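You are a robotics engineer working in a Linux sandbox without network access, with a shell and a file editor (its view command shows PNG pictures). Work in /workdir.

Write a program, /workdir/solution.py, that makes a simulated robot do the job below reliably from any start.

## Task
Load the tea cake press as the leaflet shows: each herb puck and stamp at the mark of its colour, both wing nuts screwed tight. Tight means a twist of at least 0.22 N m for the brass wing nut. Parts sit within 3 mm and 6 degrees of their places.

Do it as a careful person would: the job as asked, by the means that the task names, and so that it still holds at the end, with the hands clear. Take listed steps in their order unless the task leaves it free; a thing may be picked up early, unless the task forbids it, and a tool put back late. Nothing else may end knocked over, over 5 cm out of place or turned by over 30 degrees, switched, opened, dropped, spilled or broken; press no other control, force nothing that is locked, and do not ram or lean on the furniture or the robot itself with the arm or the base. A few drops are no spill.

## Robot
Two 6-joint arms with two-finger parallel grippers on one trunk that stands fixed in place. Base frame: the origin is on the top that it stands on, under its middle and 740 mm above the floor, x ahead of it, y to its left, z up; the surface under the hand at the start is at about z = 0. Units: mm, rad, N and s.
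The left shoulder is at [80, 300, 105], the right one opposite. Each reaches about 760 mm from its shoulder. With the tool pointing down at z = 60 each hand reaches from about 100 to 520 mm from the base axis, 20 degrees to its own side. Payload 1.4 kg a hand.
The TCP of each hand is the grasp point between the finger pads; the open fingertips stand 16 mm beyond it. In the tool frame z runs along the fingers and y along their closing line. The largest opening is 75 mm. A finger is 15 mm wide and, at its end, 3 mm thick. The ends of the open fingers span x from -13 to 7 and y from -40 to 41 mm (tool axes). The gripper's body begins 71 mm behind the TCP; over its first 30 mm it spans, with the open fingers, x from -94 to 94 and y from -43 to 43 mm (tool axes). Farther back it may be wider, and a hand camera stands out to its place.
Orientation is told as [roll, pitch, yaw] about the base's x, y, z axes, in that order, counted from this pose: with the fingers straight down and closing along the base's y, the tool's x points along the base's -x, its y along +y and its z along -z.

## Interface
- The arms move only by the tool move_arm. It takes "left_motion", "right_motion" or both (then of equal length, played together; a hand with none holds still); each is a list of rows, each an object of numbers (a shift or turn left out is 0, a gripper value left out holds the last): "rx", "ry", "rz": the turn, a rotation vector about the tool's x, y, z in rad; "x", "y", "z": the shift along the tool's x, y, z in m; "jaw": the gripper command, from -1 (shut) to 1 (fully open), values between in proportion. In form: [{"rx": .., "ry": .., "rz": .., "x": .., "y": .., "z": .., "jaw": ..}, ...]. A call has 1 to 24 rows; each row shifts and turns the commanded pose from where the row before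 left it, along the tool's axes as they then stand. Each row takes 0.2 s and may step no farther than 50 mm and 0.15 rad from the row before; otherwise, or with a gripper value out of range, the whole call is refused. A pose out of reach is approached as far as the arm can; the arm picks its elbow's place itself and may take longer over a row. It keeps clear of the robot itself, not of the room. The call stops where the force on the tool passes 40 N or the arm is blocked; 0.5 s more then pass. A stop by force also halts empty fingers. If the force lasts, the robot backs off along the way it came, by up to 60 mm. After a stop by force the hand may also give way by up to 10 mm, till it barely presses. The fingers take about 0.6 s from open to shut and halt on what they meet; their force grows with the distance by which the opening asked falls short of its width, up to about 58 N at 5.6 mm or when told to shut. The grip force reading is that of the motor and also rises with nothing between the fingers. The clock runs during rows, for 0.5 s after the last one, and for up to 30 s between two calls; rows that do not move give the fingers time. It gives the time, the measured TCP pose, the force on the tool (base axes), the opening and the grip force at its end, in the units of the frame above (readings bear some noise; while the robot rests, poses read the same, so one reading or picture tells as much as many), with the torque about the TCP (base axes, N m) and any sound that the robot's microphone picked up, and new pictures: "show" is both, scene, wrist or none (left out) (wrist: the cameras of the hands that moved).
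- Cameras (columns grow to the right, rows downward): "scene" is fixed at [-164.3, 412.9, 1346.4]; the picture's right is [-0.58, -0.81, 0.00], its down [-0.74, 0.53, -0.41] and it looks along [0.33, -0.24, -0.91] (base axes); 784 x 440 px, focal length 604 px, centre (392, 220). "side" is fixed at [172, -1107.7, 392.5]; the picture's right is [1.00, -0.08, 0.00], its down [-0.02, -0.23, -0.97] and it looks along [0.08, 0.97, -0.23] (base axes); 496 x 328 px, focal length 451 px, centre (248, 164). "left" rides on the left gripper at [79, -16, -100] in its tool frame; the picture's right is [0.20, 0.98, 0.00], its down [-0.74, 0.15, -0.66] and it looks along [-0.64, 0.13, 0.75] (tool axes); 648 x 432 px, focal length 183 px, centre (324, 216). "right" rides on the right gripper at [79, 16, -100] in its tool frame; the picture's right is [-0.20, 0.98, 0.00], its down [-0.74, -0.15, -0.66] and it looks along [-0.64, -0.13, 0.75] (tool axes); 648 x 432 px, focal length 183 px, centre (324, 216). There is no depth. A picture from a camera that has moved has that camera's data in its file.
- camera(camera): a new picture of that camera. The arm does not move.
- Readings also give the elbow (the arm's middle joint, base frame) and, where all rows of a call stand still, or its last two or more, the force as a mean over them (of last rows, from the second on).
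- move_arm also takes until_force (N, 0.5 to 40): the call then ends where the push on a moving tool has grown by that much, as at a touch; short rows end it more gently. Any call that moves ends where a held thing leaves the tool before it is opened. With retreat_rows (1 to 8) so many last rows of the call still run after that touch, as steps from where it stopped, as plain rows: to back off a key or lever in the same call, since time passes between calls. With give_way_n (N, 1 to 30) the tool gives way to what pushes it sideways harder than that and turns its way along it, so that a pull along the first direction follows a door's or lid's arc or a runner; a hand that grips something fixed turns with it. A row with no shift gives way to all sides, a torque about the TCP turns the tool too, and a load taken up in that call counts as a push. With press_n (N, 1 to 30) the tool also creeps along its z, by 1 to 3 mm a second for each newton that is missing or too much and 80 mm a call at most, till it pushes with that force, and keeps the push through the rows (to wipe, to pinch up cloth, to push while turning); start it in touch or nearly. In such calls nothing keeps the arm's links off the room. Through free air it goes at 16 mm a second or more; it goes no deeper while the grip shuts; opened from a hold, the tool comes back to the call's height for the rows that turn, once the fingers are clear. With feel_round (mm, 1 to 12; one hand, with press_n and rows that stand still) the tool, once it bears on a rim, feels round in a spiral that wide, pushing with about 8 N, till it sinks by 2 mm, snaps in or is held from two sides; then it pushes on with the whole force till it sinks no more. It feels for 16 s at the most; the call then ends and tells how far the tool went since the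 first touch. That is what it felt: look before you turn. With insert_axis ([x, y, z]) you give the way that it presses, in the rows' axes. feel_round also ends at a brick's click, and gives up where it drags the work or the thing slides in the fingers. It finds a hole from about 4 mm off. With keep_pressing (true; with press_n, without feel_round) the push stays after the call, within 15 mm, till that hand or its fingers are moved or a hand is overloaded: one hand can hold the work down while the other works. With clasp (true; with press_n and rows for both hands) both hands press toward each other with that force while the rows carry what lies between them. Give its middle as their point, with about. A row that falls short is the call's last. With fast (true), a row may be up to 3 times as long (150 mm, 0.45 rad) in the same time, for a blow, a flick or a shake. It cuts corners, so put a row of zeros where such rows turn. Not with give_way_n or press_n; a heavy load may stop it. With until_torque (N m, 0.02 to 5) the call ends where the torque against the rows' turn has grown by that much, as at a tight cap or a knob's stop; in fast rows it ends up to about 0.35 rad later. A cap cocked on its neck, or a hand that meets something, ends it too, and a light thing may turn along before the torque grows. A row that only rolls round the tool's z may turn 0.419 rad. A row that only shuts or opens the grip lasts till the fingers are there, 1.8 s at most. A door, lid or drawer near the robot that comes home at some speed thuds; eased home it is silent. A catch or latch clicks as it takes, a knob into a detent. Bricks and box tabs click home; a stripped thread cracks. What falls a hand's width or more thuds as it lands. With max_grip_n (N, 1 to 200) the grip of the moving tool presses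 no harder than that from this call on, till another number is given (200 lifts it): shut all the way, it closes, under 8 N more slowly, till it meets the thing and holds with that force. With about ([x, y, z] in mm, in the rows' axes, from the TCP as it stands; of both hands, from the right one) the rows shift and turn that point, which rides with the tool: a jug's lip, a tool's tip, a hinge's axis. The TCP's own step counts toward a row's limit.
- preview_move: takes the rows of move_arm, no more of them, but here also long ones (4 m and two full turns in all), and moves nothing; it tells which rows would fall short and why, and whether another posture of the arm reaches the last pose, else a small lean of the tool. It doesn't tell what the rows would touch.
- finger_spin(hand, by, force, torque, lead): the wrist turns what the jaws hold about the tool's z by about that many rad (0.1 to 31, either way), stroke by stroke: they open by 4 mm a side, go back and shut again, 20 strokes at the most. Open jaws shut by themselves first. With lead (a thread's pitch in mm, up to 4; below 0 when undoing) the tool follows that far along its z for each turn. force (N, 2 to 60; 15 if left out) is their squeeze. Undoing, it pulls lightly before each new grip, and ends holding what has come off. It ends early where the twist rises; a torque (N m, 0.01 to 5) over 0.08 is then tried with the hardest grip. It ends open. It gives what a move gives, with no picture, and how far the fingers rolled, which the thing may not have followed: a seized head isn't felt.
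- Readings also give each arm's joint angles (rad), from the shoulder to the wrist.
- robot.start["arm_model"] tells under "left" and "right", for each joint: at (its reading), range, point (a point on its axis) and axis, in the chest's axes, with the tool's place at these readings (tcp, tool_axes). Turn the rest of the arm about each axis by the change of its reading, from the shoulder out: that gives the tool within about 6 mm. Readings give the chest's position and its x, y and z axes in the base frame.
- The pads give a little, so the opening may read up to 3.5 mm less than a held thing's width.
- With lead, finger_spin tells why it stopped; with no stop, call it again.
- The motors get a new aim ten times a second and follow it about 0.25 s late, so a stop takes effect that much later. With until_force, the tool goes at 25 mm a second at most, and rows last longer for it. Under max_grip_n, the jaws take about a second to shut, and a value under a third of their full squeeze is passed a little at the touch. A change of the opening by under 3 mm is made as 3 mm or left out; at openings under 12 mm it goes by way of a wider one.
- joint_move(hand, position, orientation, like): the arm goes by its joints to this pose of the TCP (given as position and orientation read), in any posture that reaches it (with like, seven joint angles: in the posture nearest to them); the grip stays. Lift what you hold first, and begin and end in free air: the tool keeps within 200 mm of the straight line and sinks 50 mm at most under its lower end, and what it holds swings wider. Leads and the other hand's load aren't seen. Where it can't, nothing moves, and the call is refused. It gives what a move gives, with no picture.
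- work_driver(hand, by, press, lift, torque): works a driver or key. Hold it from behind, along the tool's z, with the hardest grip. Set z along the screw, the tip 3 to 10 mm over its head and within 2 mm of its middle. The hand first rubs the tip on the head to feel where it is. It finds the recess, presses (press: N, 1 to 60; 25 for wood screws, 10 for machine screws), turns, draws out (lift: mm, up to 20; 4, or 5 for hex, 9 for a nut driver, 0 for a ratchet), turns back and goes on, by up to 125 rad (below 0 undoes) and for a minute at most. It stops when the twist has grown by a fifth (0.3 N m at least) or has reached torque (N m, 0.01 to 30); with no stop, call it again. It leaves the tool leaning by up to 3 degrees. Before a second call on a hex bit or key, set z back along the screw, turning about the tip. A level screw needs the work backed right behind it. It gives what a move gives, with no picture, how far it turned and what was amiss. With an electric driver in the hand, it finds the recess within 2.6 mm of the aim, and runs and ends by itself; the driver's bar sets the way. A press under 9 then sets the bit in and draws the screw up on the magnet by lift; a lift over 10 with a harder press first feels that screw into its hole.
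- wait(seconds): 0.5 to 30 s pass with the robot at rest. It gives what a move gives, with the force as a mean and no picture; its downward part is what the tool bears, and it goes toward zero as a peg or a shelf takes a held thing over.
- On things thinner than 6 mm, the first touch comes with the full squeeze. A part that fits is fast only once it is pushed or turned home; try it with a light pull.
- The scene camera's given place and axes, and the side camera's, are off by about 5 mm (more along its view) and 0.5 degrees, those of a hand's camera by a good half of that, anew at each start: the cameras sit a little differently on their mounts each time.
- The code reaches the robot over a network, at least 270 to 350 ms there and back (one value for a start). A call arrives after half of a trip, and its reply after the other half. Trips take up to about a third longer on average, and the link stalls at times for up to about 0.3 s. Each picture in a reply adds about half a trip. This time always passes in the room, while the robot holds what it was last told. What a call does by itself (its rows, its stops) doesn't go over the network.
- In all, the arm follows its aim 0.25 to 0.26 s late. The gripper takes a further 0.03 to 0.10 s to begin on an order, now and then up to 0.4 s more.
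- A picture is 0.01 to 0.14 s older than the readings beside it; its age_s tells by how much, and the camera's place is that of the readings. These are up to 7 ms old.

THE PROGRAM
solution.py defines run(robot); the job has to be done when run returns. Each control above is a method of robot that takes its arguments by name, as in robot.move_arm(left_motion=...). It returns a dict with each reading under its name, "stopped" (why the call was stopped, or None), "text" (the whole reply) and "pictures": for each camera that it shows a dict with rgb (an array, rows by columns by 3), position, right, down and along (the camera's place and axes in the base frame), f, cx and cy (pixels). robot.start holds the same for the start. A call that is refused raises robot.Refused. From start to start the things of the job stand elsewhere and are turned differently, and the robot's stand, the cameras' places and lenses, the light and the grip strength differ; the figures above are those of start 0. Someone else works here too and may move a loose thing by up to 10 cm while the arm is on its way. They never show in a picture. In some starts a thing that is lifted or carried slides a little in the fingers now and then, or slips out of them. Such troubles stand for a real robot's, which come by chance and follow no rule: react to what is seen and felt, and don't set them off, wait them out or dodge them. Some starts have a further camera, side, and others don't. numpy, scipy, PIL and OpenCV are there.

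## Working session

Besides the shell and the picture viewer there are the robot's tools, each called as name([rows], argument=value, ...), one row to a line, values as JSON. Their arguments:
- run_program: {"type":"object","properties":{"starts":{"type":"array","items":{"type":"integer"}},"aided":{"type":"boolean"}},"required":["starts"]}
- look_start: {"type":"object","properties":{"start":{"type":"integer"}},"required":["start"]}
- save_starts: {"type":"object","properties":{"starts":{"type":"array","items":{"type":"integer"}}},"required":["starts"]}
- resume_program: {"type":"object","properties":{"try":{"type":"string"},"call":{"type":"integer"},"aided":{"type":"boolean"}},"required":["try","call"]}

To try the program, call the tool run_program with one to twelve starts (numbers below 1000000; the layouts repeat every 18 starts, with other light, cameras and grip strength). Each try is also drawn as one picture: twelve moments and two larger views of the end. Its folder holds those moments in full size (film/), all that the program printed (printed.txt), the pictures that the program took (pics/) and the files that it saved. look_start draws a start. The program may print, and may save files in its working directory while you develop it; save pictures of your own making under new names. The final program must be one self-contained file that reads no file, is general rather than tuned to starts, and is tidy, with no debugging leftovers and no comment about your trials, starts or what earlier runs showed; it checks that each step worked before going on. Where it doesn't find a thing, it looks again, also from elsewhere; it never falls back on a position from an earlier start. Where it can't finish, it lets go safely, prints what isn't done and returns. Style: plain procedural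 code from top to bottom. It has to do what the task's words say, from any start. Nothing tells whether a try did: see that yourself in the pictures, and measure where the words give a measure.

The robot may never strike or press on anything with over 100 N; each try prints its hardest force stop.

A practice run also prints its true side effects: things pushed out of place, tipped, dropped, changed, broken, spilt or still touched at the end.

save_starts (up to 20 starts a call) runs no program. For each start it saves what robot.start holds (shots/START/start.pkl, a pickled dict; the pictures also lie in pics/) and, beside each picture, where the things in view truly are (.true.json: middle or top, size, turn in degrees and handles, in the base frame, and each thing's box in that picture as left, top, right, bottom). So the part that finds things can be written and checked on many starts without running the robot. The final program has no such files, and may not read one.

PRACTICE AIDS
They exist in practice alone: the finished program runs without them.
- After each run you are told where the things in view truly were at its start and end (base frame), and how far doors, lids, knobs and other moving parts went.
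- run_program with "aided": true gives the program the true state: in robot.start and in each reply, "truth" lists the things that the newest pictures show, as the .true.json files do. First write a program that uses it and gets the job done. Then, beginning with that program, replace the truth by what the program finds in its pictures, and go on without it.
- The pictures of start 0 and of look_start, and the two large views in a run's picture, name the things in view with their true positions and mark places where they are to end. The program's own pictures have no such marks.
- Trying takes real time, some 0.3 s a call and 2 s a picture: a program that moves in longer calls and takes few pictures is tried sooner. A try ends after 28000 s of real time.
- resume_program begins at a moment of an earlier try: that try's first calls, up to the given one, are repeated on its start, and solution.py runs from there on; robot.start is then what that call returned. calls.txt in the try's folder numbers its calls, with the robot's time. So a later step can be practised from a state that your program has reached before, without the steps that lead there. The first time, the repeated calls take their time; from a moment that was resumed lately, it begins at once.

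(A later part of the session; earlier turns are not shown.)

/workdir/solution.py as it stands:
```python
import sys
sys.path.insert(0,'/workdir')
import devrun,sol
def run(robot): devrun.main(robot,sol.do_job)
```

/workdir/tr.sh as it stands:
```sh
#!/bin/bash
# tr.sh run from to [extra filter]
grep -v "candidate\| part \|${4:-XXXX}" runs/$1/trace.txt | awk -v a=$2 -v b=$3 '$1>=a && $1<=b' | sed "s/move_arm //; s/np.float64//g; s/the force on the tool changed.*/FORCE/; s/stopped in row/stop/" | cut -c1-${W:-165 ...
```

run_program(starts=[352,353,354,355,356,357,358,359,360,361,362,363])

```text
start 352: the program ran to its end; ended at 812 s after 380 calls; force stops 0; side effects: none; picture: runs/054_start352/film.png
truly, at the start (base frame, mm): press bed middle [280.0, 177.0, 59.0], turned -7.0 degrees; mould ring middle [224.0, 559.0, 25.0], turned 43.0 degrees; hawthorn puck middle [310.0, 426.0, 16.0], turned -7.0 degrees; red stamp middle [373.0, -119.0, 27.0], turned 10.0 degrees; mould ring middle [231.0, 466.0, 25.0], turned -86.0 degrees; chrysanthemum puck middle [297.0, 553.0, 16.0], turned -86.0 degrees; yellow stamp middle [304.0, -217.0, 27.0], turned -84.0 degrees; mould ring middle [237.0, 383.0, 25.0], turned -86.0 degrees; mint puck middle [306.0, 501.0, 16.0], turned -67.0 degrees; green stamp middle [364.0, -43.0, 27.0], turned -104.0 degrees; press beam middle [364.0, 474.0, 15.0], turned -86.0 degrees; black collar middle [295.0, -57.0, 15.0], turned 85.0 degrees; black collar middle [275.0, -147.0, 15.0], turned 91.0 degrees; brass wing nut middle [305.0, -14.0, 20.0], turned 148.0 degrees; brass wing nut middle [236.0, -187.0, 20.0], turned 166.0 degrees; mould board middle [291.0, 470.0, 6.0], turned -86.0 degrees
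truly, at the end (base frame, mm): press bed middle [280.0, 177.0, 59.0], turned -7.0 degrees; mould ring middle [334.0, 170.0, 35.0], turned 0.0 degrees; hawthorn puck middle [227.0, 184.0, 32.0], turned -73.0 degrees; red stamp middle [226.0, 183.0, 59.0], turned 26.0 degrees; mould ring middle [280.0, 177.0, 35.0], turned 176.0 degrees; yellow stamp middle [280.0, 177.0, 59.0], turned -159.0 degrees; mould ring middle [226.0, 183.0, 35.0], turned -152.0 degrees; mint puck middle [333.0, 170.0, 32.0], turned -115.0 degrees; green stamp middle [334.0, 171.0, 58.0], turned -170.0 degrees; press beam middle [280.0, 178.0, 85.0], turned 173.0 degrees; black collar middle [382.0, 165.0, 98.0], turned 134.0 degrees; black collar middle [179.0, 189.0, 99.0], turned -8.0 degrees; brass wing nut middle [179.0, 189.0, 118.0], turned -178.0 degrees; brass wing nut middle [382.0, 165.0, 117.0], turned 28.0 degrees; mould board middle [291.0, 470.0, 6.0], turned -86.0 degrees; stamp board middle [296.0, -109.0, 6.0], turned -104.0 degrees
The press is loaded and both wing nuts are tight.
calls 380 pics 150 real 1454 s cpu 52 clock 811.9

start 353: the program ran to its end; ended at 955 s after 448 calls; force stops 0; side effects: none; picture: runs/054_start353/film.png
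truly, at the start (base frame, mm): press bed middle [171.0, 103.0, 59.0], turned 179.0 degrees; mould ring middle [208.0, 464.0, 25.0], turned -101.0 degrees; hawthorn puck middle [247.0, 287.0, 16.0], turned -101.0 degrees; red stamp middle [286.0, -140.0, 27.0], turned -98.0 degrees; mould ring middle [202.0, 400.0, 25.0], turned 154.0 degrees; chrysanthemum puck middle [278.0, 450.0, 16.0], turned -101.0 degrees; yellow stamp middle [304.0, -202.0, 27.0], turned 108.0 degrees; mould ring middle [177.0, 300.0, 25.0], turned -101.0 degrees; mint puck middle [262.0, 369.0, 16.0], turned -101.0 degrees; green stamp middle [306.0, -44.0, 27.0], turned -18.0 degrees; press beam middle [323.0, 357.0, 15.0], turned -101.0 degrees; black collar middle [156.0, -145.0, 15.0], turned -50.0 degrees; black collar middle [245.0, -234.0, 15.0], turned -67.0 degrees; brass wing nut middle [202.0, -83.0, 20.0], turned -139.0 degrees; brass wing nut middle [144.0, -269.0, 14.0], turned 36.0 degrees; press leaflet middle [503.0, -133.0, 133.0], turned -91.0 degrees
truly, at the end (base frame, mm): press bed middle [171.0, 103.0, 59.0], turned 179.0 degrees; mould ring middle [172.0, 103.0, 35.0], turned 63.0 degrees; hawthorn puck middle [226.0, 102.0, 32.0], turned -94.0 degrees; red stamp middle [225.0, 101.0, 59.0], turned -35.0 degrees; mould ring middle [225.0, 101.0, 35.0], turned -32.0 degrees; chrysanthemum puck middle [173.0, 102.0, 32.0], turned 165.0 degrees; yellow stamp middle [172.0, 103.0, 59.0], turned 176.0 degrees; mould ring middle [117.0, 104.0, 35.0], turned -134.0 degrees; mint puck middle [116.0, 105.0, 32.0], turned 179.0 degrees; green stamp middle [117.0, 104.0, 58.0], turned 52.0 degrees; press beam middle [171.0, 102.0, 85.0], turned 179.0 degrees; black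 collar middle [69.0, 106.0, 98.0], turned 8.0 degrees; black collar middle [274.0, 100.0, 99.0], turned 50.0 degrees; brass wing nut middle [273.0, 101.0, 118.0], turned -7.0 degrees; brass wing nut middle [69.0, 106.0, 117.0], turned 160.0 degrees; mould board middle [251.0, 371.0, 6.0], turned -101.0 degrees
Mishap at 72 s: the ring slipped out of the fingers.
The press is loaded and both wing nuts are tight.
calls 448 pics 158 real 1639 s cpu 72 clock 955.1

start 354: the program ran to its end; ended at 1051 s after 471 calls; force stops 0; side effects: none; picture: runs/054_start354/film.png
truly, at the start (base frame, mm): press bed middle [336.0, 160.0, 59.0], turned -129.0 degrees; mould ring middle [249.0, 529.0, 25.0], turned 44.0 degrees; hawthorn puck middle [314.0, 372.0, 16.0], turned -90.0 degrees; red stamp middle [322.0, -120.0, 27.0], turned 16.0 degrees; mould ring middle [243.0, 455.0, 25.0], turned -90.0 degrees; chrysanthemum puck middle [310.0, 528.0, 16.0], turned -2.0 degrees; yellow stamp middle [347.0, -178.0, 27.0], turned -124.0 degrees; mould ring middle [243.0, 372.0, 25.0], turned -90.0 degrees; mint puck middle [318.0, 427.0, 16.0], turned -105.0 degrees; green stamp middle [331.0, -41.0, 27.0], turned -84.0 degrees; press beam middle [376.0, 455.0, 15.0], turned -90.0 degrees; black collar middle [254.0, -138.0, 15.0], turned 102.0 degrees; black collar middle [213.0, -139.0, 15.0], turned 116.0 degrees; brass wing nut middle [244.0, -25.0, 20.0], turned -77.0 degrees; brass wing nut middle [256.0, -190.0, 20.0], turned 65.0 degrees; mould board middle [303.0, 455.0, 6.0], turned -90.0 degrees
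truly, at the end (base frame, mm): press bed middle [336.0, 160.0, 59.0], turned -129.0 degrees; mould ring middle [337.0, 161.0, 35.0], turned -91.0 degrees; hawthorn puck middle [369.0, 202.0, 32.0], turned 2.0 degrees; red stamp middle [370.0, 202.0, 59.0], turned 86.0 degrees; mould ring middle [370.0, 202.0, 35.0], turned 150.0 degrees; chrysanthemum puck middle [336.0, 162.0, 32.0], turned -57.0 degrees; yellow stamp middle [337.0, 160.0, 59.0], turned 107.0 degrees; mould ring middle [302.0, 118.0, 35.0], turned -60.0 degrees; mint puck middle [301.0, 117.0, 32.0], turned -141.0 degrees; green stamp middle [302.0, 119.0, 58.0], turned -157.0 degrees; press beam middle [337.0, 160.0, 85.0], turned 51.0 degrees; black collar middle [272.0, 81.0, 98.0], turned 132.0 degrees; black collar middle [401.0, 239.0, 99.0], turned 102.0 degrees; brass wing nut middle [272.0, 81.0, 117.0], turned -178.0 degrees; brass wing nut middle [400.0, 239.0, 118.0], turned 124.0 degrees; mould board middle [303.0, 455.0, 6.0], turned -90.0 degrees
Mishap at 113 s: the ring slipped out of the fingers.
Mishap at 150 s: the puck is not where or how it was.
Mishap at 156 s: the puck is not where or how it was.
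Mishap at 171 s: the puck slipped out of the fingers.
The press is loaded and both wing nuts are tight.
calls 471 pics 179 real 1754 s cpu 75 clock 1050.5

start 355: the program ran to its end; ended at 959 s after 409 calls; force stops 0; side effects: none; picture: runs/054_start355/film.png
truly, at the start (base frame, mm): press bed middle [224.0, 89.0, 59.0], turned 144.0 degrees; mould ring middle [252.0, 449.0, 25.0], turned -158.0 degrees; hawthorn puck middle [332.0, 319.0, 16.0], turned -78.0 degrees; red stamp middle [270.0, -210.0, 27.0], turned -33.0 degrees; mould ring middle [246.0, 386.0, 25.0], turned -78.0 degrees; chrysanthemum puck middle [307.0, 506.0, 16.0], turned 90.0 degrees; yellow stamp middle [369.0, -246.0, 27.0], turned 134.0 degrees; mould ring middle [263.0, 304.0, 25.0], turned -78.0 degrees; mint puck middle [315.0, 400.0, 16.0], turned -78.0 degrees; green stamp middle [282.0, -136.0, 27.0], turned 26.0 degrees; press beam middle [376.0, 413.0, 15.0], turned -78.0 degrees; black collar middle [221.0, -142.0, 15.0], turned -76.0 degrees; black collar middle [215.0, -231.0, 15.0], turned 34.0 degrees; brass wing nut middle [222.0, -82.0, 20.0], turned 1.0 degrees; brass wing nut middle [228.0, -279.0, 20.0], turned -165.0 degrees; mould board middle [305.0, 398.0, 6.0], turned -78.0 degrees
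truly, at the end (base frame, mm): press bed middle [224.0, 89.0, 59.0], turned 144.0 degrees; mould ring middle [224.0, 89.0, 35.0], turned -5.0 degrees; hawthorn puck middle [268.0, 59.0, 32.0], turned -118.0 degrees; red stamp middle [268.0, 58.0, 59.0], turned -93.0 degrees; mould ring middle [268.0, 58.0, 35.0], turned 73.0 degrees; chrysanthemum puck middle [223.0, 88.0, 32.0], turned -16.0 degrees; yellow stamp middle [224.0, 89.0, 59.0], turned -162.0 degrees; mould ring middle [180.0, 121.0, 35.0], turned -133.0 degrees; mint puck middle [181.0, 120.0, 32.0], turned -166.0 degrees; green stamp middle [179.0, 120.0, 58.0], turned -77.0 degrees; press beam middle [223.0, 90.0, 85.0], turned 144.0 degrees; black collar middle [140.0, 148.0, 98.0], turned 42.0 degrees; black collar middle [306.0, 29.0, 99.0], turned 96.0 degrees; brass wing nut middle [141.0, 149.0, 117.0], turned -168.0 degrees; brass wing nut middle [307.0, 30.0, 118.0], turned 75.0 degrees; mould board middle [305.0, 398.0, 6.0], turned -78.0 degrees
The press is loaded and both wing nuts are tight.
calls 409 pics 153 real 1713 s cpu 74 clock 958.7

start 356: the program ran to its end; ended at 940 s after 411 calls; force stops 0; side effects: none; picture: runs/054_start356/film.png
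truly, at the start (base frame, mm): press bed middle [235.0, 133.0, 59.0], turned 95.0 degrees; mould ring middle [189.0, 543.0, 25.0], turned 19.0 degrees; hawthorn puck middle [300.0, 374.0, 16.0], turned -76.0 degrees; red stamp middle [279.0, -196.0, 27.0], turned -140.0 degrees; mould ring middle [212.0, 438.0, 25.0], turned -76.0 degrees; chrysanthemum puck middle [261.0, 536.0, 16.0], turned -76.0 degrees; yellow stamp middle [295.0, -261.0, 27.0], turned 155.0 degrees; mould ring middle [231.0, 358.0, 25.0], turned -76.0 degrees; mint puck middle [265.0, 475.0, 16.0], turned -6.0 degrees; green stamp middle [305.0, -56.0, 27.0], turned -45.0 degrees; press beam middle [341.0, 470.0, 15.0], turned -76.0 degrees; black collar middle [172.0, -159.0, 15.0], turned 149.0 degrees; black collar middle [173.0, -203.0, 15.0], turned 120.0 degrees; brass wing nut middle [231.0, -34.0, 20.0], turned -56.0 degrees; brass wing nut middle [228.0, -225.0, 20.0], turned 95.0 degrees; mould board middle [270.0, 452.0, 6.0], turned -76.0 degrees
truly, at the end (base frame, mm): press bed middle [235.0, 133.0, 59.0], turned 95.0 degrees; mould ring middle [234.0, 133.0, 35.0], turned 16.0 degrees; hawthorn puck middle [240.0, 80.0, 32.0], turned -175.0 degrees; red stamp middle [240.0, 79.0, 59.0], turned -13.0 degrees; mould ring middle [240.0, 79.0, 35.0], turned -76.0 degrees; chrysanthemum puck middle [233.0, 132.0, 32.0], turned -175.0 degrees; yellow stamp middle [234.0, 132.0, 59.0], turned -146.0 degrees; mould ring middle [230.0, 186.0, 35.0], turned 177.0 degrees; green stamp middle [230.0, 186.0, 58.0], turned -153.0 degrees; press beam middle [234.0, 134.0, 84.0], turned 95.0 degrees; black collar middle [244.0, 32.0, 99.0], turned -143.0 degrees; black collar middle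 [226.0, 235.0, 98.0], turned 179.0 degrees; brass wing nut middle [226.0, 235.0, 117.0], turned -137.0 degrees; brass wing nut middle [243.0, 31.0, 118.0], turned -159.0 degrees; mould board middle [270.0, 452.0, 6.0], turned -76.0 degrees; stamp board middle [248.0, -153.0, 6.0], turned -88.0 degrees
Mishap at 353 s: the collar is not where or how it was.
Mishap at 362 s: the collar is not where or how it was.
The press is loaded and both wing nuts are tight.
calls 411 pics 161 real 1600 s cpu 74 clock 940.4

start 357: the program ran to its end; ended at 929 s after 413 calls; force stops 0; side effects: none; picture: runs/054_start357/film.png
truly, at the start (base frame, mm): press bed middle [279.0, 154.0, 59.0], turned 26.0 degrees; mould ring middle [234.0, 530.0, 25.0], turned -59.0 degrees; hawthorn puck middle [296.0, 335.0, 16.0], turned -85.0 degrees; red stamp middle [315.0, -167.0, 27.0], turned -153.0 degrees; mould ring middle [234.0, 422.0, 25.0], turned -89.0 degrees; chrysanthemum puck middle [302.0, 491.0, 16.0], turned -176.0 degrees; yellow stamp middle [362.0, -216.0, 27.0], turned -79.0 degrees; mould ring middle [233.0, 364.0, 25.0], turned 3.0 degrees; mint puck middle [305.0, 424.0, 16.0], turned -89.0 degrees; green stamp middle [295.0, -108.0, 27.0], turned -36.0 degrees; press beam middle [367.0, 425.0, 15.0], turned -89.0 degrees; black collar middle [298.0, -217.0, 15.0], turned 99.0 degrees; black collar middle [213.0, -149.0, 15.0], turned -23.0 degrees; brass wing nut middle [241.0, -66.0, 20.0], turned -169.0 degrees; brass wing nut middle [254.0, -238.0, 20.0], turned 127.0 degrees; mould board middle [294.0, 424.0, 6.0], turned -89.0 degrees
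truly, at the end (base frame, mm): press bed middle [279.0, 154.0, 59.0], turned 26.0 degrees; mould ring middle [328.0, 178.0, 35.0], turned 107.0 degrees; hawthorn puck middle [230.0, 131.0, 32.0], turned -123.0 degrees; red stamp middle [230.0, 130.0, 59.0], turned 58.0 degrees; mould ring middle [279.0, 154.0, 35.0], turned -141.0 degrees; chrysanthemum puck middle [280.0, 155.0, 32.0], turned 109.0 degrees; yellow stamp middle [279.0, 154.0, 59.0], turned -26.0 degrees; mould ring middle [230.0, 130.0, 35.0], turned -30.0 degrees; mint puck middle [329.0, 178.0, 32.0], turned -84.0 degrees; green stamp middle [327.0, 178.0, 58.0], turned 164.0 degrees; press beam middle [279.0, 155.0, 85.0], turned -154.0 degrees; black collar middle [187.0, 110.0, 99.0], turned 38.0 degrees; black collar middle [371.0, 199.0, 98.0], turned -57.0 degrees; brass wing nut middle [371.0, 199.0, 117.0], turned 67.0 degrees; brass wing nut middle [188.0, 109.0, 118.0], turned 149.0 degrees; mould board middle [294.0, 424.0, 6.0], turned -89.0 degrees
Mishap at 24 s: the ring is not where or how it was.
The press is loaded and both wing nuts are tight.
calls 413 pics 156 real 1662 s cpu 61 clock 928.6

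start 358: the program ran to its end; ended at 919 s after 412 calls; force stops 0; side effects: none; picture: runs/054_start358/film.png
truly, at the start (base frame, mm): press bed middle [215.0, 135.0, 59.0], turned 142.0 degrees; mould ring middle [178.0, 521.0, 25.0], turned -24.0 degrees; hawthorn puck middle [262.0, 337.0, 16.0], turned -86.0 degrees; red stamp middle [246.0, -219.0, 27.0], turned 93.0 degrees; mould ring middle [186.0, 415.0, 25.0], turned -86.0 degrees; chrysanthemum puck middle [251.0, 503.0, 16.0], turned -86.0 degrees; yellow stamp middle [315.0, -271.0, 27.0], turned -179.0 degrees; mould ring middle [192.0, 332.0, 25.0], turned -86.0 degrees; mint puck middle [263.0, 447.0, 16.0], turned -28.0 degrees; green stamp middle [291.0, -88.0, 27.0], turned -90.0 degrees; press beam middle [319.0, 424.0, 15.0], turned -86.0 degrees; black collar middle [214.0, -129.0, 15.0], turned 171.0 degrees; black collar middle [160.0, -224.0, 15.0], turned -33.0 degrees; brass wing nut middle [174.0, -74.0, 20.0], turned 55.0 degrees; brass wing nut middle [207.0, -287.0, 20.0], turned -20.0 degrees; press leaflet middle [525.0, -104.0, 133.0], turned -76.0 degrees
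truly, at the end (base frame, mm): press bed middle [215.0, 135.0, 59.0], turned 142.0 degrees; mould ring middle [215.0, 135.0, 35.0], turned 109.0 degrees; hawthorn puck middle [256.0, 102.0, 32.0], turned -134.0 degrees; red stamp middle [257.0, 101.0, 59.0], turned -120.0 degrees; mould ring middle [172.0, 167.0, 35.0], turned -161.0 degrees; chrysanthemum puck middle [216.0, 136.0, 32.0], turned 170.0 degrees; yellow stamp middle [214.0, 135.0, 59.0], turned -129.0 degrees; mould ring middle [257.0, 102.0, 35.0], turned 91.0 degrees; mint puck middle [173.0, 167.0, 32.0], turned -112.0 degrees; green stamp middle [171.0, 167.0, 58.0], turned 32.0 degrees; press beam middle [214.0, 135.0, 85.0], turned 142.0 degrees; black collar middle [134.0, 197.0, 98.0], turned -166.0 degrees; black collar middle [294.0, 72.0, 99.0], turned 10.0 degrees; brass wing nut middle [134.0, 198.0, 117.0], turned -17.0 degrees; brass wing nut middle [295.0, 72.0, 118.0], turned 67.0 degrees; mould board middle [246.0, 419.0, 6.0], turned -86.0 degrees
The press is loaded and both wing nuts are tight.
calls 412 pics 154 real 1546 s cpu 53 clock 918.9

start 359: the program ran to its end; ended at 924 s after 429 calls; force stops 0; side effects: none; picture: runs/054_start359/film.png
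truly, at the start (base frame, mm): press bed middle [228.0, 106.0, 59.0], turned -32.0 degrees; mould ring middle [279.0, 479.0, 25.0], turned -101.0 degrees; hawthorn puck middle [333.0, 327.0, 16.0], turned 177.0 degrees; red stamp middle [344.0, -265.0, 27.0], turned -107.0 degrees; mould ring middle [263.0, 398.0, 25.0], turned -101.0 degrees; chrysanthemum puck middle [339.0, 480.0, 16.0], turned -77.0 degrees; yellow stamp middle [291.0, -342.0, 27.0], turned 142.0 degrees; mould ring middle [259.0, 327.0, 25.0], turned -66.0 degrees; mint puck middle [333.0, 384.0, 16.0], turned -101.0 degrees; green stamp middle [358.0, -212.0, 27.0], turned -35.0 degrees; press beam middle [394.0, 372.0, 15.0], turned -101.0 degrees; black collar middle [281.0, -201.0, 15.0], turned 28.0 degrees; black collar middle [408.0, -308.0, 7.0], turned -31.0 degrees; brass wing nut middle [265.0, -142.0, 20.0], turned 159.0 degrees; brass wing nut middle [192.0, -333.0, 20.0], turned 46.0 degrees; stamp board middle [296.0, -250.0, 6.0], turned -107.0 degrees
truly, at the end (base frame, mm): press bed middle [228.0, 106.0, 59.0], turned -32.0 degrees; mould ring middle [274.0, 79.0, 35.0], turned -137.0 degrees; hawthorn puck middle [183.0, 133.0, 32.0], turned 166.0 degrees; red stamp middle [183.0, 134.0, 59.0], turned 153.0 degrees; mould ring middle [228.0, 106.0, 35.0], turned 158.0 degrees; chrysanthemum puck middle [228.0, 106.0, 32.0], turned -169.0 degrees; yellow stamp middle [227.0, 107.0, 59.0], turned -33.0 degrees; mould ring middle [183.0, 134.0, 35.0], turned -169.0 degrees; mint puck middle [274.0, 79.0, 32.0], turned -154.0 degrees; green stamp middle [274.0, 79.0, 58.0], turned 116.0 degrees; press beam middle [229.0, 107.0, 85.0], turned 148.0 degrees; black collar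 middle [142.0, 160.0, 99.0], turned 129.0 degrees; black collar middle [316.0, 54.0, 98.0], turned 31.0 degrees; brass wing nut middle [142.0, 160.0, 118.0], turned 160.0 degrees; brass wing nut middle [315.0, 53.0, 117.0], turned -2.0 degrees; mould board middle [322.0, 386.0, 6.0], turned -101.0 degrees
Mishap at 84 s: the ring is not where or how it was.
The press is loaded and both wing nuts are tight.
calls 429 pics 162 real 1643 s cpu 59 clock 923.7

start 360: the program ran to its end; ended at 1012 s after 449 calls; force stops 0; side effects: none; picture: runs/054_start360/film.png
truly, at the start (base frame, mm): press bed middle [353.0, 119.0, 59.0], turned -90.0 degrees; mould ring middle [229.0, 506.0, 25.0], turned -81.0 degrees; hawthorn puck middle [342.0, 371.0, 16.0], turned -169.0 degrees; red stamp middle [293.0, -208.0, 27.0], turned -10.0 degrees; mould ring middle [243.0, 424.0, 25.0], turned -81.0 degrees; chrysanthemum puck middle [308.0, 547.0, 16.0], turned 18.0 degrees; yellow stamp middle [378.0, -227.0, 27.0], turned 128.0 degrees; mould ring middle [256.0, 342.0, 25.0], turned -81.0 degrees; mint puck middle [299.0, 442.0, 16.0], turned 111.0 degrees; green stamp middle [361.0, -90.0, 27.0], turned -62.0 degrees; press beam middle [374.0, 446.0, 15.0], turned -81.0 degrees; black collar middle [381.0, -161.0, 15.0], turned 104.0 degrees; black collar middle [278.0, -69.0, 15.0], turned -57.0 degrees; brass wing nut middle [219.0, -58.0, 20.0], turned -159.0 degrees; brass wing nut middle [243.0, -262.0, 20.0], turned 103.0 degrees; stamp board middle [300.0, -171.0, 6.0], turned -86.0 degrees
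truly, at the end (base frame, mm): press bed middle [353.0, 119.0, 59.0], turned -90.0 degrees; mould ring middle [352.0, 119.0, 35.0], turned 178.0 degrees; hawthorn puck middle [353.0, 173.0, 32.0], turned 123.0 degrees; red stamp middle [352.0, 175.0, 59.0], turned 70.0 degrees; mould ring middle [352.0, 174.0, 35.0], turned -143.0 degrees; chrysanthemum puck middle [353.0, 119.0, 32.0], turned -108.0 degrees; yellow stamp middle [353.0, 119.0, 59.0], turned 179.0 degrees; mould ring middle [353.0, 65.0, 35.0], turned -19.0 degrees; mint puck middle [353.0, 65.0, 32.0], turned 130.0 degrees; green stamp middle [353.0, 65.0, 59.0], turned -80.0 degrees; press beam middle [352.0, 119.0, 85.0], turned 90.0 degrees; black collar middle [352.0, 17.0, 98.0], turned -158.0 degrees; black collar middle [354.0, 221.0, 99.0], turned 10.0 degrees; brass wing nut middle [352.0, 17.0, 117.0], turned -154.0 degrees; brass wing nut middle [353.0, 221.0, 118.0], turned 31.0 degrees; mould board middle [302.0, 434.0, 6.0], turned -81.0 degrees
Mishap at 117 s: the puck is not where or how it was.
Mishap at 123 s: the puck is not where or how it was.
Mishap at 340 s: the left arm cannot reach there.
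The press is loaded and both wing nuts are tight.
calls 449 pics 170 real 1622 s cpu 72 clock 1011.4

start 361: the program ran to its end; ended at 866 s after 402 calls; force stops 0; side effects: none; picture: runs/054_start361/film.png
truly, at the start (base frame, mm): press bed middle [317.0, 130.0, 59.0], turned -160.0 degrees; mould ring middle [298.0, 506.0, 25.0], turned -114.0 degrees; hawthorn puck middle [304.0, 339.0, 16.0], turned 67.0 degrees; red stamp middle [366.0, -141.0, 27.0], turned 35.0 degrees; mould ring middle [265.0, 430.0, 25.0], turned -114.0 degrees; chrysanthemum puck middle [363.0, 477.0, 16.0], turned -114.0 degrees; yellow stamp middle [398.0, -237.0, 27.0], turned -37.0 degrees; mould ring middle [231.0, 354.0, 25.0], turned -114.0 degrees; mint puck middle [330.0, 402.0, 16.0], turned -114.0 degrees; green stamp middle [366.0, -80.0, 27.0], turned -145.0 degrees; press beam middle [386.0, 376.0, 15.0], turned -114.0 degrees; black collar middle [220.0, -98.0, 15.0], turned 153.0 degrees; black collar middle [313.0, -162.0, 15.0], turned 63.0 degrees; brass wing nut middle [276.0, -81.0, 20.0], turned 73.0 degrees; brass wing nut middle [327.0, -228.0, 20.0], turned 169.0 degrees; mould board middle [320.0, 406.0, 6.0], turned -114.0 degrees
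truly, at the end (base frame, mm): press bed middle [317.0, 130.0, 59.0], turned -160.0 degrees; mould ring middle [267.0, 112.0, 35.0], turned -146.0 degrees; hawthorn puck middle [368.0, 150.0, 32.0], turned 76.0 degrees; red stamp middle [367.0, 149.0, 59.0], turned 87.0 degrees; mould ring middle [317.0, 131.0, 35.0], turned 92.0 degrees; chrysanthemum puck middle [317.0, 130.0, 32.0], turned -167.0 degrees; yellow stamp middle [318.0, 131.0, 59.0], turned -1.0 degrees; mould ring middle [368.0, 149.0, 35.0], turned 114.0 degrees; mint puck middle [267.0, 113.0, 32.0], turned -175.0 degrees; green stamp middle [268.0, 112.0, 58.0], turned 110.0 degrees; press beam middle [316.0, 130.0, 85.0], turned -161.0 degrees; black collar middle [413.0, 164.0, 99.0], turned 133.0 degrees; black collar middle [221.0, 96.0, 98.0], turned -51.0 degrees; brass wing nut middle [413.0, 165.0, 118.0], turned -154.0 degrees; brass wing nut middle [221.0, 96.0, 117.0], turned 177.0 degrees; mould board middle [320.0, 406.0, 6.0], turned -114.0 degrees
The press is loaded and both wing nuts are tight.
calls 402 pics 152 real 1468 s cpu 53 clock 866.2

start 362: the program ran to its end; ended at 912 s after 410 calls; force stops 0; side effects: none; picture: runs/054_start362/film.png
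truly, at the start (base frame, mm): press bed middle [257.0, 182.0, 59.0], turned 135.0 degrees; mould ring middle [242.0, 566.0, 25.0], turned 9.0 degrees; hawthorn puck middle [318.0, 437.0, 16.0], turned -169.0 degrees; red stamp middle [319.0, -144.0, 27.0], turned -20.0 degrees; mould ring middle [236.0, 495.0, 25.0], turned -83.0 degrees; chrysanthemum puck middle [296.0, 586.0, 16.0], turned -83.0 degrees; yellow stamp middle [338.0, -222.0, 27.0], turned -95.0 degrees; mould ring middle [246.0, 412.0, 25.0], turned -83.0 degrees; mint puck middle [314.0, 513.0, 16.0], turned -34.0 degrees; green stamp middle [364.0, -67.0, 27.0], turned 142.0 degrees; press beam middle [368.0, 511.0, 15.0], turned -83.0 degrees; black collar middle [292.0, -92.0, 15.0], turned 70.0 degrees; black collar middle [209.0, -164.0, 15.0], turned 155.0 degrees; brass wing nut middle [263.0, -44.0, 20.0], turned 175.0 degrees; brass wing nut middle [264.0, -235.0, 20.0], turned 39.0 degrees; mould board middle [296.0, 502.0, 6.0], turned -83.0 degrees
truly, at the end (base frame, mm): press bed middle [257.0, 182.0, 59.0], turned 135.0 degrees; mould ring middle [219.0, 220.0, 35.0], turned -97.0 degrees; hawthorn puck middle [295.0, 142.0, 32.0], turned 114.0 degrees; red stamp middle [295.0, 143.0, 59.0], turned -3.0 degrees; mould ring middle [257.0, 182.0, 35.0], turned -51.0 degrees; chrysanthemum puck middle [256.0, 183.0, 32.0], turned -170.0 degrees; yellow stamp middle [257.0, 182.0, 59.0], turned -41.0 degrees; mould ring middle [295.0, 143.0, 35.0], turned -34.0 degrees; mint puck middle [219.0, 220.0, 32.0], turned -90.0 degrees; green stamp middle [219.0, 220.0, 59.0], turned 57.0 degrees; press beam middle [257.0, 182.0, 85.0], turned 135.0 degrees; black collar middle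 [328.0, 109.0, 99.0], turned 106.0 degrees; black collar middle [185.0, 254.0, 98.0], turned -92.0 degrees; brass wing nut middle [329.0, 109.0, 118.0], turned -170.0 degrees; brass wing nut middle [185.0, 254.0, 117.0], turned 58.0 degrees; mould board middle [296.0, 502.0, 6.0], turned -83.0 degrees
Mishap at 153 s: the puck is not where or how it was.
Mishap at 159 s: the puck is not where or how it was.
The press is loaded and both wing nuts are tight.
calls 410 pics 156 real 1585 s cpu 56 clock 911.5

start 363: the program ran to its end; ended at 957 s after 439 calls; force stops 0; side effects: none; picture: runs/054_start363/film.png
truly, at the start (base frame, mm): press bed middle [279.0, 140.0, 59.0], turned -3.0 degrees; mould ring middle [234.0, 441.0, 25.0], turned -90.0 degrees; hawthorn puck middle [305.0, 275.0, 16.0], turned -90.0 degrees; red stamp middle [367.0, -192.0, 27.0], turned -95.0 degrees; mould ring middle [234.0, 358.0, 25.0], turned -90.0 degrees; chrysanthemum puck middle [307.0, 460.0, 16.0], turned 160.0 degrees; yellow stamp middle [311.0, -324.0, 27.0], turned 49.0 degrees; mould ring middle [234.0, 275.0, 25.0], turned -90.0 degrees; mint puck middle [307.0, 367.0, 16.0], turned 77.0 degrees; green stamp middle [341.0, -138.0, 27.0], turned -90.0 degrees; press beam middle [367.0, 358.0, 15.0], turned -90.0 degrees; black collar middle [277.0, -213.0, 15.0], turned -128.0 degrees; black collar middle [404.0, -239.0, 7.0], turned 180.0 degrees; brass wing nut middle [283.0, -105.0, 20.0], turned 150.0 degrees; brass wing nut middle [236.0, -307.0, 20.0], turned 102.0 degrees; mould board middle [294.0, 358.0, 6.0], turned -90.0 degrees
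truly, at the end (base frame, mm): press bed middle [279.0, 140.0, 59.0], turned -3.0 degrees; mould ring middle [333.0, 137.0, 35.0], turned -132.0 degrees; hawthorn puck middle [226.0, 144.0, 32.0], turned -127.0 degrees; red stamp middle [227.0, 143.0, 59.0], turned -27.0 degrees; mould ring middle [226.0, 143.0, 35.0], turned -153.0 degrees; chrysanthemum puck middle [280.0, 141.0, 32.0], turned 55.0 degrees; yellow stamp middle [280.0, 140.0, 59.0], turned 106.0 degrees; mould ring middle [279.0, 140.0, 35.0], turned -124.0 degrees; green stamp middle [333.0, 137.0, 59.0], turned -65.0 degrees; press beam middle [279.0, 141.0, 85.0], turned 177.0 degrees; black collar middle [178.0, 147.0, 99.0], turned -99.0 degrees; black collar middle [381.0, 134.0, 98.0], turned -118.0 degrees; brass wing nut middle [381.0, 134.0, 117.0], turned 46.0 degrees; brass wing nut middle [178.0, 146.0, 118.0], turned -16.0 degrees; mould board middle [294.0, 358.0, 6.0], turned -90.0 degrees; stamp board middle [291.0, -218.0, 6.0], turned -90.0 degrees
Mishap at 196 s: the stamp is not where or how it was.
Mishap at 238 s: the stamp is not where or how it was.
The press is loaded and both wing nuts are tight.
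calls 439 pics 161 real 1667 s cpu 72 clock 957.3
```

```bash
cd /workdir; n=$(grep "cannot reach" runs/054_start360/trace.txt | cut -d' ' -f1); ./tr.sh 054_start360 $((n-9)) $((n+14)) "landmark" | cut -c1-140; echo; for r in 054_start362 054_start356; do n=$(grep -m1 "not where" runs/$r/trace.txt | cut -d' ' -f1); awk -v a=$((n-1)) -v b=$((n+4)) '$1>=a && $1<=b' runs/$r/trace.txt | grep -v landmark | sed 's/move_arm//' | cut -c1-130; echo; done
```

```text
137 > left 2  [353.7 72.1 84.8] F [-1.3 1.1 -1.7] Mz 0.01 gap 26.20 36.70 
137 held stamp 0.57 0.44 0.58 [-1.2 0.4 1.6 | -0.0 0.3 0.1]
137 sits ring 0.47 0.54 [-0.7 0.2 0.5 | -0.6 -0.1 0.0]
137 ERR [0.1 -0.5 15.2 | 0.0 -0.2 0.0]
138 > left 4 {'until_force': 12} [354.3 71.6 68.8] F [1.6 -0.5 2.0] Mz 0.01 gap 26.20 36.90 
138 held stamp 0.31 0.35 0.26 [0.6 0.4 0.7 | -0.3 1.0 0.0]
138 sits ring 0.47 0.54 [-0.8 0.3 0.5 | -0.4 -0.0 0.0]
138 ERR [1.1 -0.4 -1.0 | -0.1 -0.0 -0.0]
138 inserted 1.19 -0.96 [0.0 0.0 0.0]
139 > left 1  [355.1 71.2 68.4] F [1.7 -1.6 1.6] Mz -0.01 gap 34.10 0.10 
140 > left 3  [355.8 71.3 99.4] F [0.1 0.1 -1.4] Mz 0.02 gap 34.10 0.00 
140 sits stamp 0.68 0.56 [0.0 -0.1 -0.0 | 0.1 -0.0 -0.0]
140 STEP placing beam 1 325.40
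140 plans 7.26
140 way 126.67 126.67 24.63
141 > left 24  [393.3 369.6 126.1] F [-2.5 -0.9 -1.8] Mz -0.01 gap 46.10 0.00 
142 > left 8  [378.7 425.1 62.2] F [-0.1 0.2 1.4] Mz 0.02 gap 46.10 0.10 
143 > left 2  [375.1 426.5 41.8] F [0.4 0.6 1.0] Mz 0.00 gap 46.10 0.00 
144 > left 1  [376.5 427.2 28.9] F [0.6 -0.4 1.1] Mz -0.01 gap 46.10 0.00 
145 > left 1 {'max_grip_n': 58} [376.1 426.8 28.7] F [-2.8 -2.1 -0.2] Mz -0.04 gap 27.50 57.70 
145 gripped beam 27.50 [-0.0 -0.2 -0.1 | 0.1 0.1 -0.0]
146 > left 2  [376.6 426.9 44.8] F [0.5 0.1 -3.5] Mz 0.00 gap 27.50 58.00 
146 MISHAP the left arm cannot reach there
146 way 105.00 105.00 60.00
147 > left 7  [376.1 427.5 43.7] F [0.4 -0.4 -1.0] Mz 0.01 gap 27.50 57.50 
147 held beam 0.68 0.93 0.55 [-0.4 -0.2 -0.1 | -0.6 -0.0 -0.1]
148 > left 3 {'until_force': 12} [375.6 426.0 28.7] F [-2.8 -0.4 1.6] Mz 0.03 gap 27.50 57.90 
149 > left 1  [375.7 425.6 27.0] F [1.4 2.0 0.8] Mz 0.00 gap 39.50 0.00 
150 > left 2  [376.3 425.5 57.0] F [-0.7 0.4 -1.4] Mz -0.02 gap 39.50 0.10 
150 plans 6.59
150 way 105.00 105.00 59.92
151 > left 6  [374.3 424.3 62.3] F [-0.6 0.9 0.5] Mz -0.02 gap 45.50 0.10 
152 > left 2  [374.9 425.1 42.2] F [-0.7 -0.2 0.4] Mz -0.03 gap 45.50 0.00 
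153 > left 1  [376.2 425.6 27.5] F [1.9 1.1 1.4] Mz -0.04 gap 45.50 0.00 
154 > left 1 {'max_grip_n': 58} [375.1 426.0 27.3] F [-0.4 0.5 -0.3] Mz 0.03 gap 27.60 58.40 
154 gripped beam 27.60 [-0.6 0.0 0.9 | -0.4 -0.0 -0.1]
155 > left 2  [375.1 425.2 44.6] F [0.0 -0.3 -3.3] Mz -0.01 gap 27.60 58.20 
155 way 105.00 170.00 16.25
156 > left 24  [389.6 209.8 159.0] F [3.6 -1.0 0.2] Mz -0.01 gap 27.60 57.80 
157 > left 6  [390.3 161.4 152.9] F [-1.9 0.6 -3.6] Mz 0.05 gap 27.60 58.00 
157 held beam 0.75 0.27 0.68 [0.8 -0.3 0.4 | -0.4 0.2 0.0]
157 ERR [-23.2 34.8 56.9 | -0.4 0.5 0.2]
158 > left 3  [355.9 139.2 139.5] F [2.0 -2.6 -1.2] Mz 0.01 gap 27.60 58.30 
158 held beam 0.76 0.64 0.68 [0.8 -0.2 0.1 | -0.2 -0.0 0.1]
158 ERR [1.1 -0.6 42.9 | -0.2 -0.2 -0.4]
159 > left 2  [356.0 139.2 143.9] F [-0.9 1.1 -2.7] Mz -0.01 gap 27.60 57.80 
159 held beam 0.75 0.64 0.68 [0.8 -0.2 0.0 | -0.3 -0.0 0.1]
159 ERR [0.5 0.5 46.8 | 0.3 -0.1 0.1]
160 > left 2  [355.3 139.9 143.6] F [2.4 -1.5 -2.4] Mz 0.00 gap 27.60 57.50 
160 held beam 0.75 0.62 0.68 [0.8 -0.3 0.1 | -0.4 -0.0 0.0]
160 ERR [0.0 -0.3 46.4 | -0.1 0.0 0.1]

64 >  left 3  [257.4 180.3 98.0] F [-1.3 1.0 -1.5] Mz 0.04 gap 42.10 0.00 
64 sits puck 0.98 75
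64 STEP placing puck 3 148.30
64 plans 0.65
64 way 105.00 105.00 37.18
65 >  left 18  [307.9 518.4 66.5] F [1.3 -0.8 0.8] Mz 0.00 gap 53.00 0.10 
65 part puck green 0.02 0.00 1.00 [-0.0 2.6 0.3 | -0.1 0.0 0.1]
65 part beam None 0.68 1.00 0.71 [6.0 1.8 1.2 | -1.1 -0.0 1.0]
65 candidate puck green 0.87 0.86 0.73 [304.7 549.2 8.0] True True
65 candidate puck green 0.85 0.88 0.73 [304.7 549.4 7.8] False False
65 candidate puck green 0.84 0.86 0.73 [304.4 548.9 8.5] False False
65 candidate puck tilted by 90 degrees green 0.56 0.98 0.77 [299.0 542.0 8.7] False False
65 candidate puck tilted by 90 degrees green 0.23 0.86 0.91 [305.1 538.7 7.0] False False
65 MISHAP the puck is not where or how it was
66 >  left 3  [307.5 517.6 122.7] F [-0.9 -0.7 -2.2] Mz 0.00 gap 53.00 0.10 
66 plans 0.74
66 way 105.00 105.00 60.00
67 >  left 6  [309.9 554.0 67.9] F [0.9 0.9 0.1] Mz 0.01 gap 53.00 0.00 
67 part puck green 0.02 0.00 1.00 [5.8 -2.1 0.5 | 0.1 0.1 -0.1]
67 form {'puck tilted by 90 degrees': np.float64(0.05)}
67 part beam None 0.73 1.00 0.71 [2.1 0.6 1.6 | -1.1 0.8 -0.5]
67 candidate puck green 0.93 0.95 0.74 [300.2 599.0 8.0] True True
67 candidate puck green 0.91 0.96 0.73 [300.5 599.7 7.1] False False
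67 candidate puck tilted by 90 degrees green 0.62 0.96 0.74 [296.5 591.5 8.5] False False
67 MISHAP the puck is not where or how it was
68 >  left 3  [310.5 552.5 127.0] F [-3.4 -2.6 -1.6] Mz -0.04 gap 53.00 0.00 
68 plans 1.53
68 way 105.00 105.00 60.00
69 >  left 6  [302.2 605.0 67.3] F [-0.5 -0.1 0.6] Mz -0.01 gap 42.90 0.00 
69 part puck green 0.95 0.86 1.00 [0.2 -0.0 -0.1 | 0.4 0.4 0.4]
69 part beam None 0.75 0.99 0.71 [-5.4 0.2 0.8 | 0.0 0.2 -0.1]

154 relay [206.0 -96.0 8.0] 0.20
154 way 105.00 105.00 16.47
155 >  right 16  [168.9 -192.2 60.5] F [0.3 0.1 1.0] Mz 0.00 gap 40.30 0.10 
155 part collar None 0.00 0.45 1.00 [-0.2 0.1 -0.0 | -0.0 -0.0 0.0]
155 part nut None 0.68 0.93 0.77 [0.3 0.2 -0.2 | 0.3 0.6 -0.1]
155 candidate collar None 0.59 1.00 0.59 [200.5 -162.3 7.4] True True
155 candidate collar tilted by 90 degrees None 0.45 1.00 0.62 [196.6 -164.0 8.0] False False
155 candidate collar None 0.22 0.86 1.00 [261.9 -2.8 17.7] True False
155 MISHAP the collar is not where or how it was
156 >  right 2  [169.0 -192.9 119.7] F [-0.3 0.9 -2.1] Mz -0.03 gap 40.30 0.10 
156 plans 16.78
157 relay [206.0 -96.0 8.0] 0.04
157 way 105.00 105.00 48.55
158 >  right 12  [198.1 -141.3 62.7] F [-0.3 -0.6 0.5] Mz -0.05 gap 40.30 0.00 
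158 part collar None 0.02 0.56 1.00 [2.5 1.1 0.2 | -0.1 0.1 -0.0]
158 form {'collar tilted by 90 degrees': np.float64(0.04)}
158 part nut None 0.79 1.00 1.00 [-0.1 -0.5 0.2 | -0.0 -0.3 0.2]
158 candidate collar None 0.72 1.00 1.00 [223.5 -129.5 7.2] True True
158 candidate collar tilted by 90 degrees None 0.58 1.00 1.00 [221.2 -132.0 6.4] False False
158 candidate collar tilted by 90 degrees None 0.58 1.00 1.00 [221.1 -131.3 5.9] False False
158 MISHAP the collar is not where or how it was
159 >  right 2  [196.5 -142.3 121.3] F [-0.5 0.3 -1.7] Mz 0.01 gap 40.30 0.00 
159 plans 3.18
159 way 105.00 105.00 60.00
```

```bash
cd /workdir && ls && cat final.sh && cat build.sh && wc -l src/*.py && cat t_way.py
```

```text
__pycache__
bed0.py
bed1.py
build.sh
cal1.py
dev.py
dev_solution.py
devrun.py
e1.py
e2.py
e3.py
ed.py
final.sh
fing.py
fit0.py
geo1.py
geo2.py
geo3.py
geo4.py
io_.py
keep_v1.py
kin.py
mont.py
pics
resume.txt
runs
shots
sol.py
solution.py
src
start0
t_att.py
t_b.py
t_beam.py
t_bedfit.py
t_bias.py
t_carry.py
t_crop.py
t_det.py
t_disc.py
t_disc2.py
t_fall.py
t_first.py
t_fp.py
t_fs.py
t_h2.py
t_h3.py
t_h4.py
t_h5.py
t_held.py
t_hole.py
t_idle.py
t_ins.py
t_lay.py
t_log.py
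t_log2.py
t_log3.py
t_model.py
t_moved.py
t_names.py
t_np.py
t_ns.py
t_nut.py
t_nut2.py
t_o.py
t_opt.py
t_pickz.py
t_plan.py
t_prev.py
t_probe.py
t_pt.py
t_q.py
t_r2.py
t_r3.py
t_r4.py
t_reach.py
t_replay.py
t_ring.py
t_sits.py
t_slips.py
t_su.py
t_tilt.py
t_tilt2.py
t_turns.py
t_view.py
t_way.py
t_x.py
t_z.py
tr.py
tr.sh
v
variants.py
x_drop.py
x_feel.py
x_load.py
x_nut.py
x_sits.py
x_slip.py
#!/bin/bash
cd /workdir; ./build.sh
python - <<'P'
import re
s=open('sol.py').read()
s=s.replace('def trace(*words):\n    pass\n\n\n','')
s=re.sub(r'\n *if fit\.quality > 0\.2:\n *trace\(.*','',s)
s=re.sub(r'\n *trace\(.*','',s)
assert not re.search(r'(?<!np\.)trace',s)
compile(s,'s','exec'); open('solution.py','w').write(s)
P
#!/bin/bash
cd /workdir; cat src/[a-z]_*.py > sol.py
  279 src/a_base.py
  293 src/b_vision.py
  205 src/c_arms.py
  247 src/d_look.py
  205 src/e_move.py
   55 src/f_survey.py
  257 src/g_grasp.py
  197 src/h_insert.py
  176 src/i_nuts.py
   74 src/j_run.py
 1988 total
import sys,pickle,cv2,sol,glob,time,collections
from sol import *
from dev import *
class Done(Exception): pass
R=collections.defaultdict(list)
for run in sorted(glob.glob('runs/046_start34[0-5]')):
    L=pickle.load(open(f'{run}/log.pkl','rb')); by={r['call'][0]:r for r in L}; tr=open(run+'/trace.txt').read().split('\n')
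    for n in sorted({int(l.split()[0]) for l in tr if l.split()[1:2]==['gripped']}):
        if n+2 not in by: continue
        job=pickle.loads(by[n+2]['job']); arm=next((a for a in job.arms if a.part),None)
        if not arm or arm.part.kind!=arm.part.role: continue
        kind=arm.part.kind; index=sum(k==kind for k,_ in job.seated); log=[]
        sol.trace=lambda *w: log.append(w); sol.make_way=lambda *a:None; sol.allowed=lambda *a:True
        def stop(*a,**k): raise Done
        sol.play=stop; t=time.process_time()
        try: insert(job,arm,index)
        except Done: pass
        except Mishap: continue
        R[kind].append((*np.round(log[-1][1:]).astype(int).tolist(),round(time.process_time()-t,1)))
for k in R: print(k,R[k])
```

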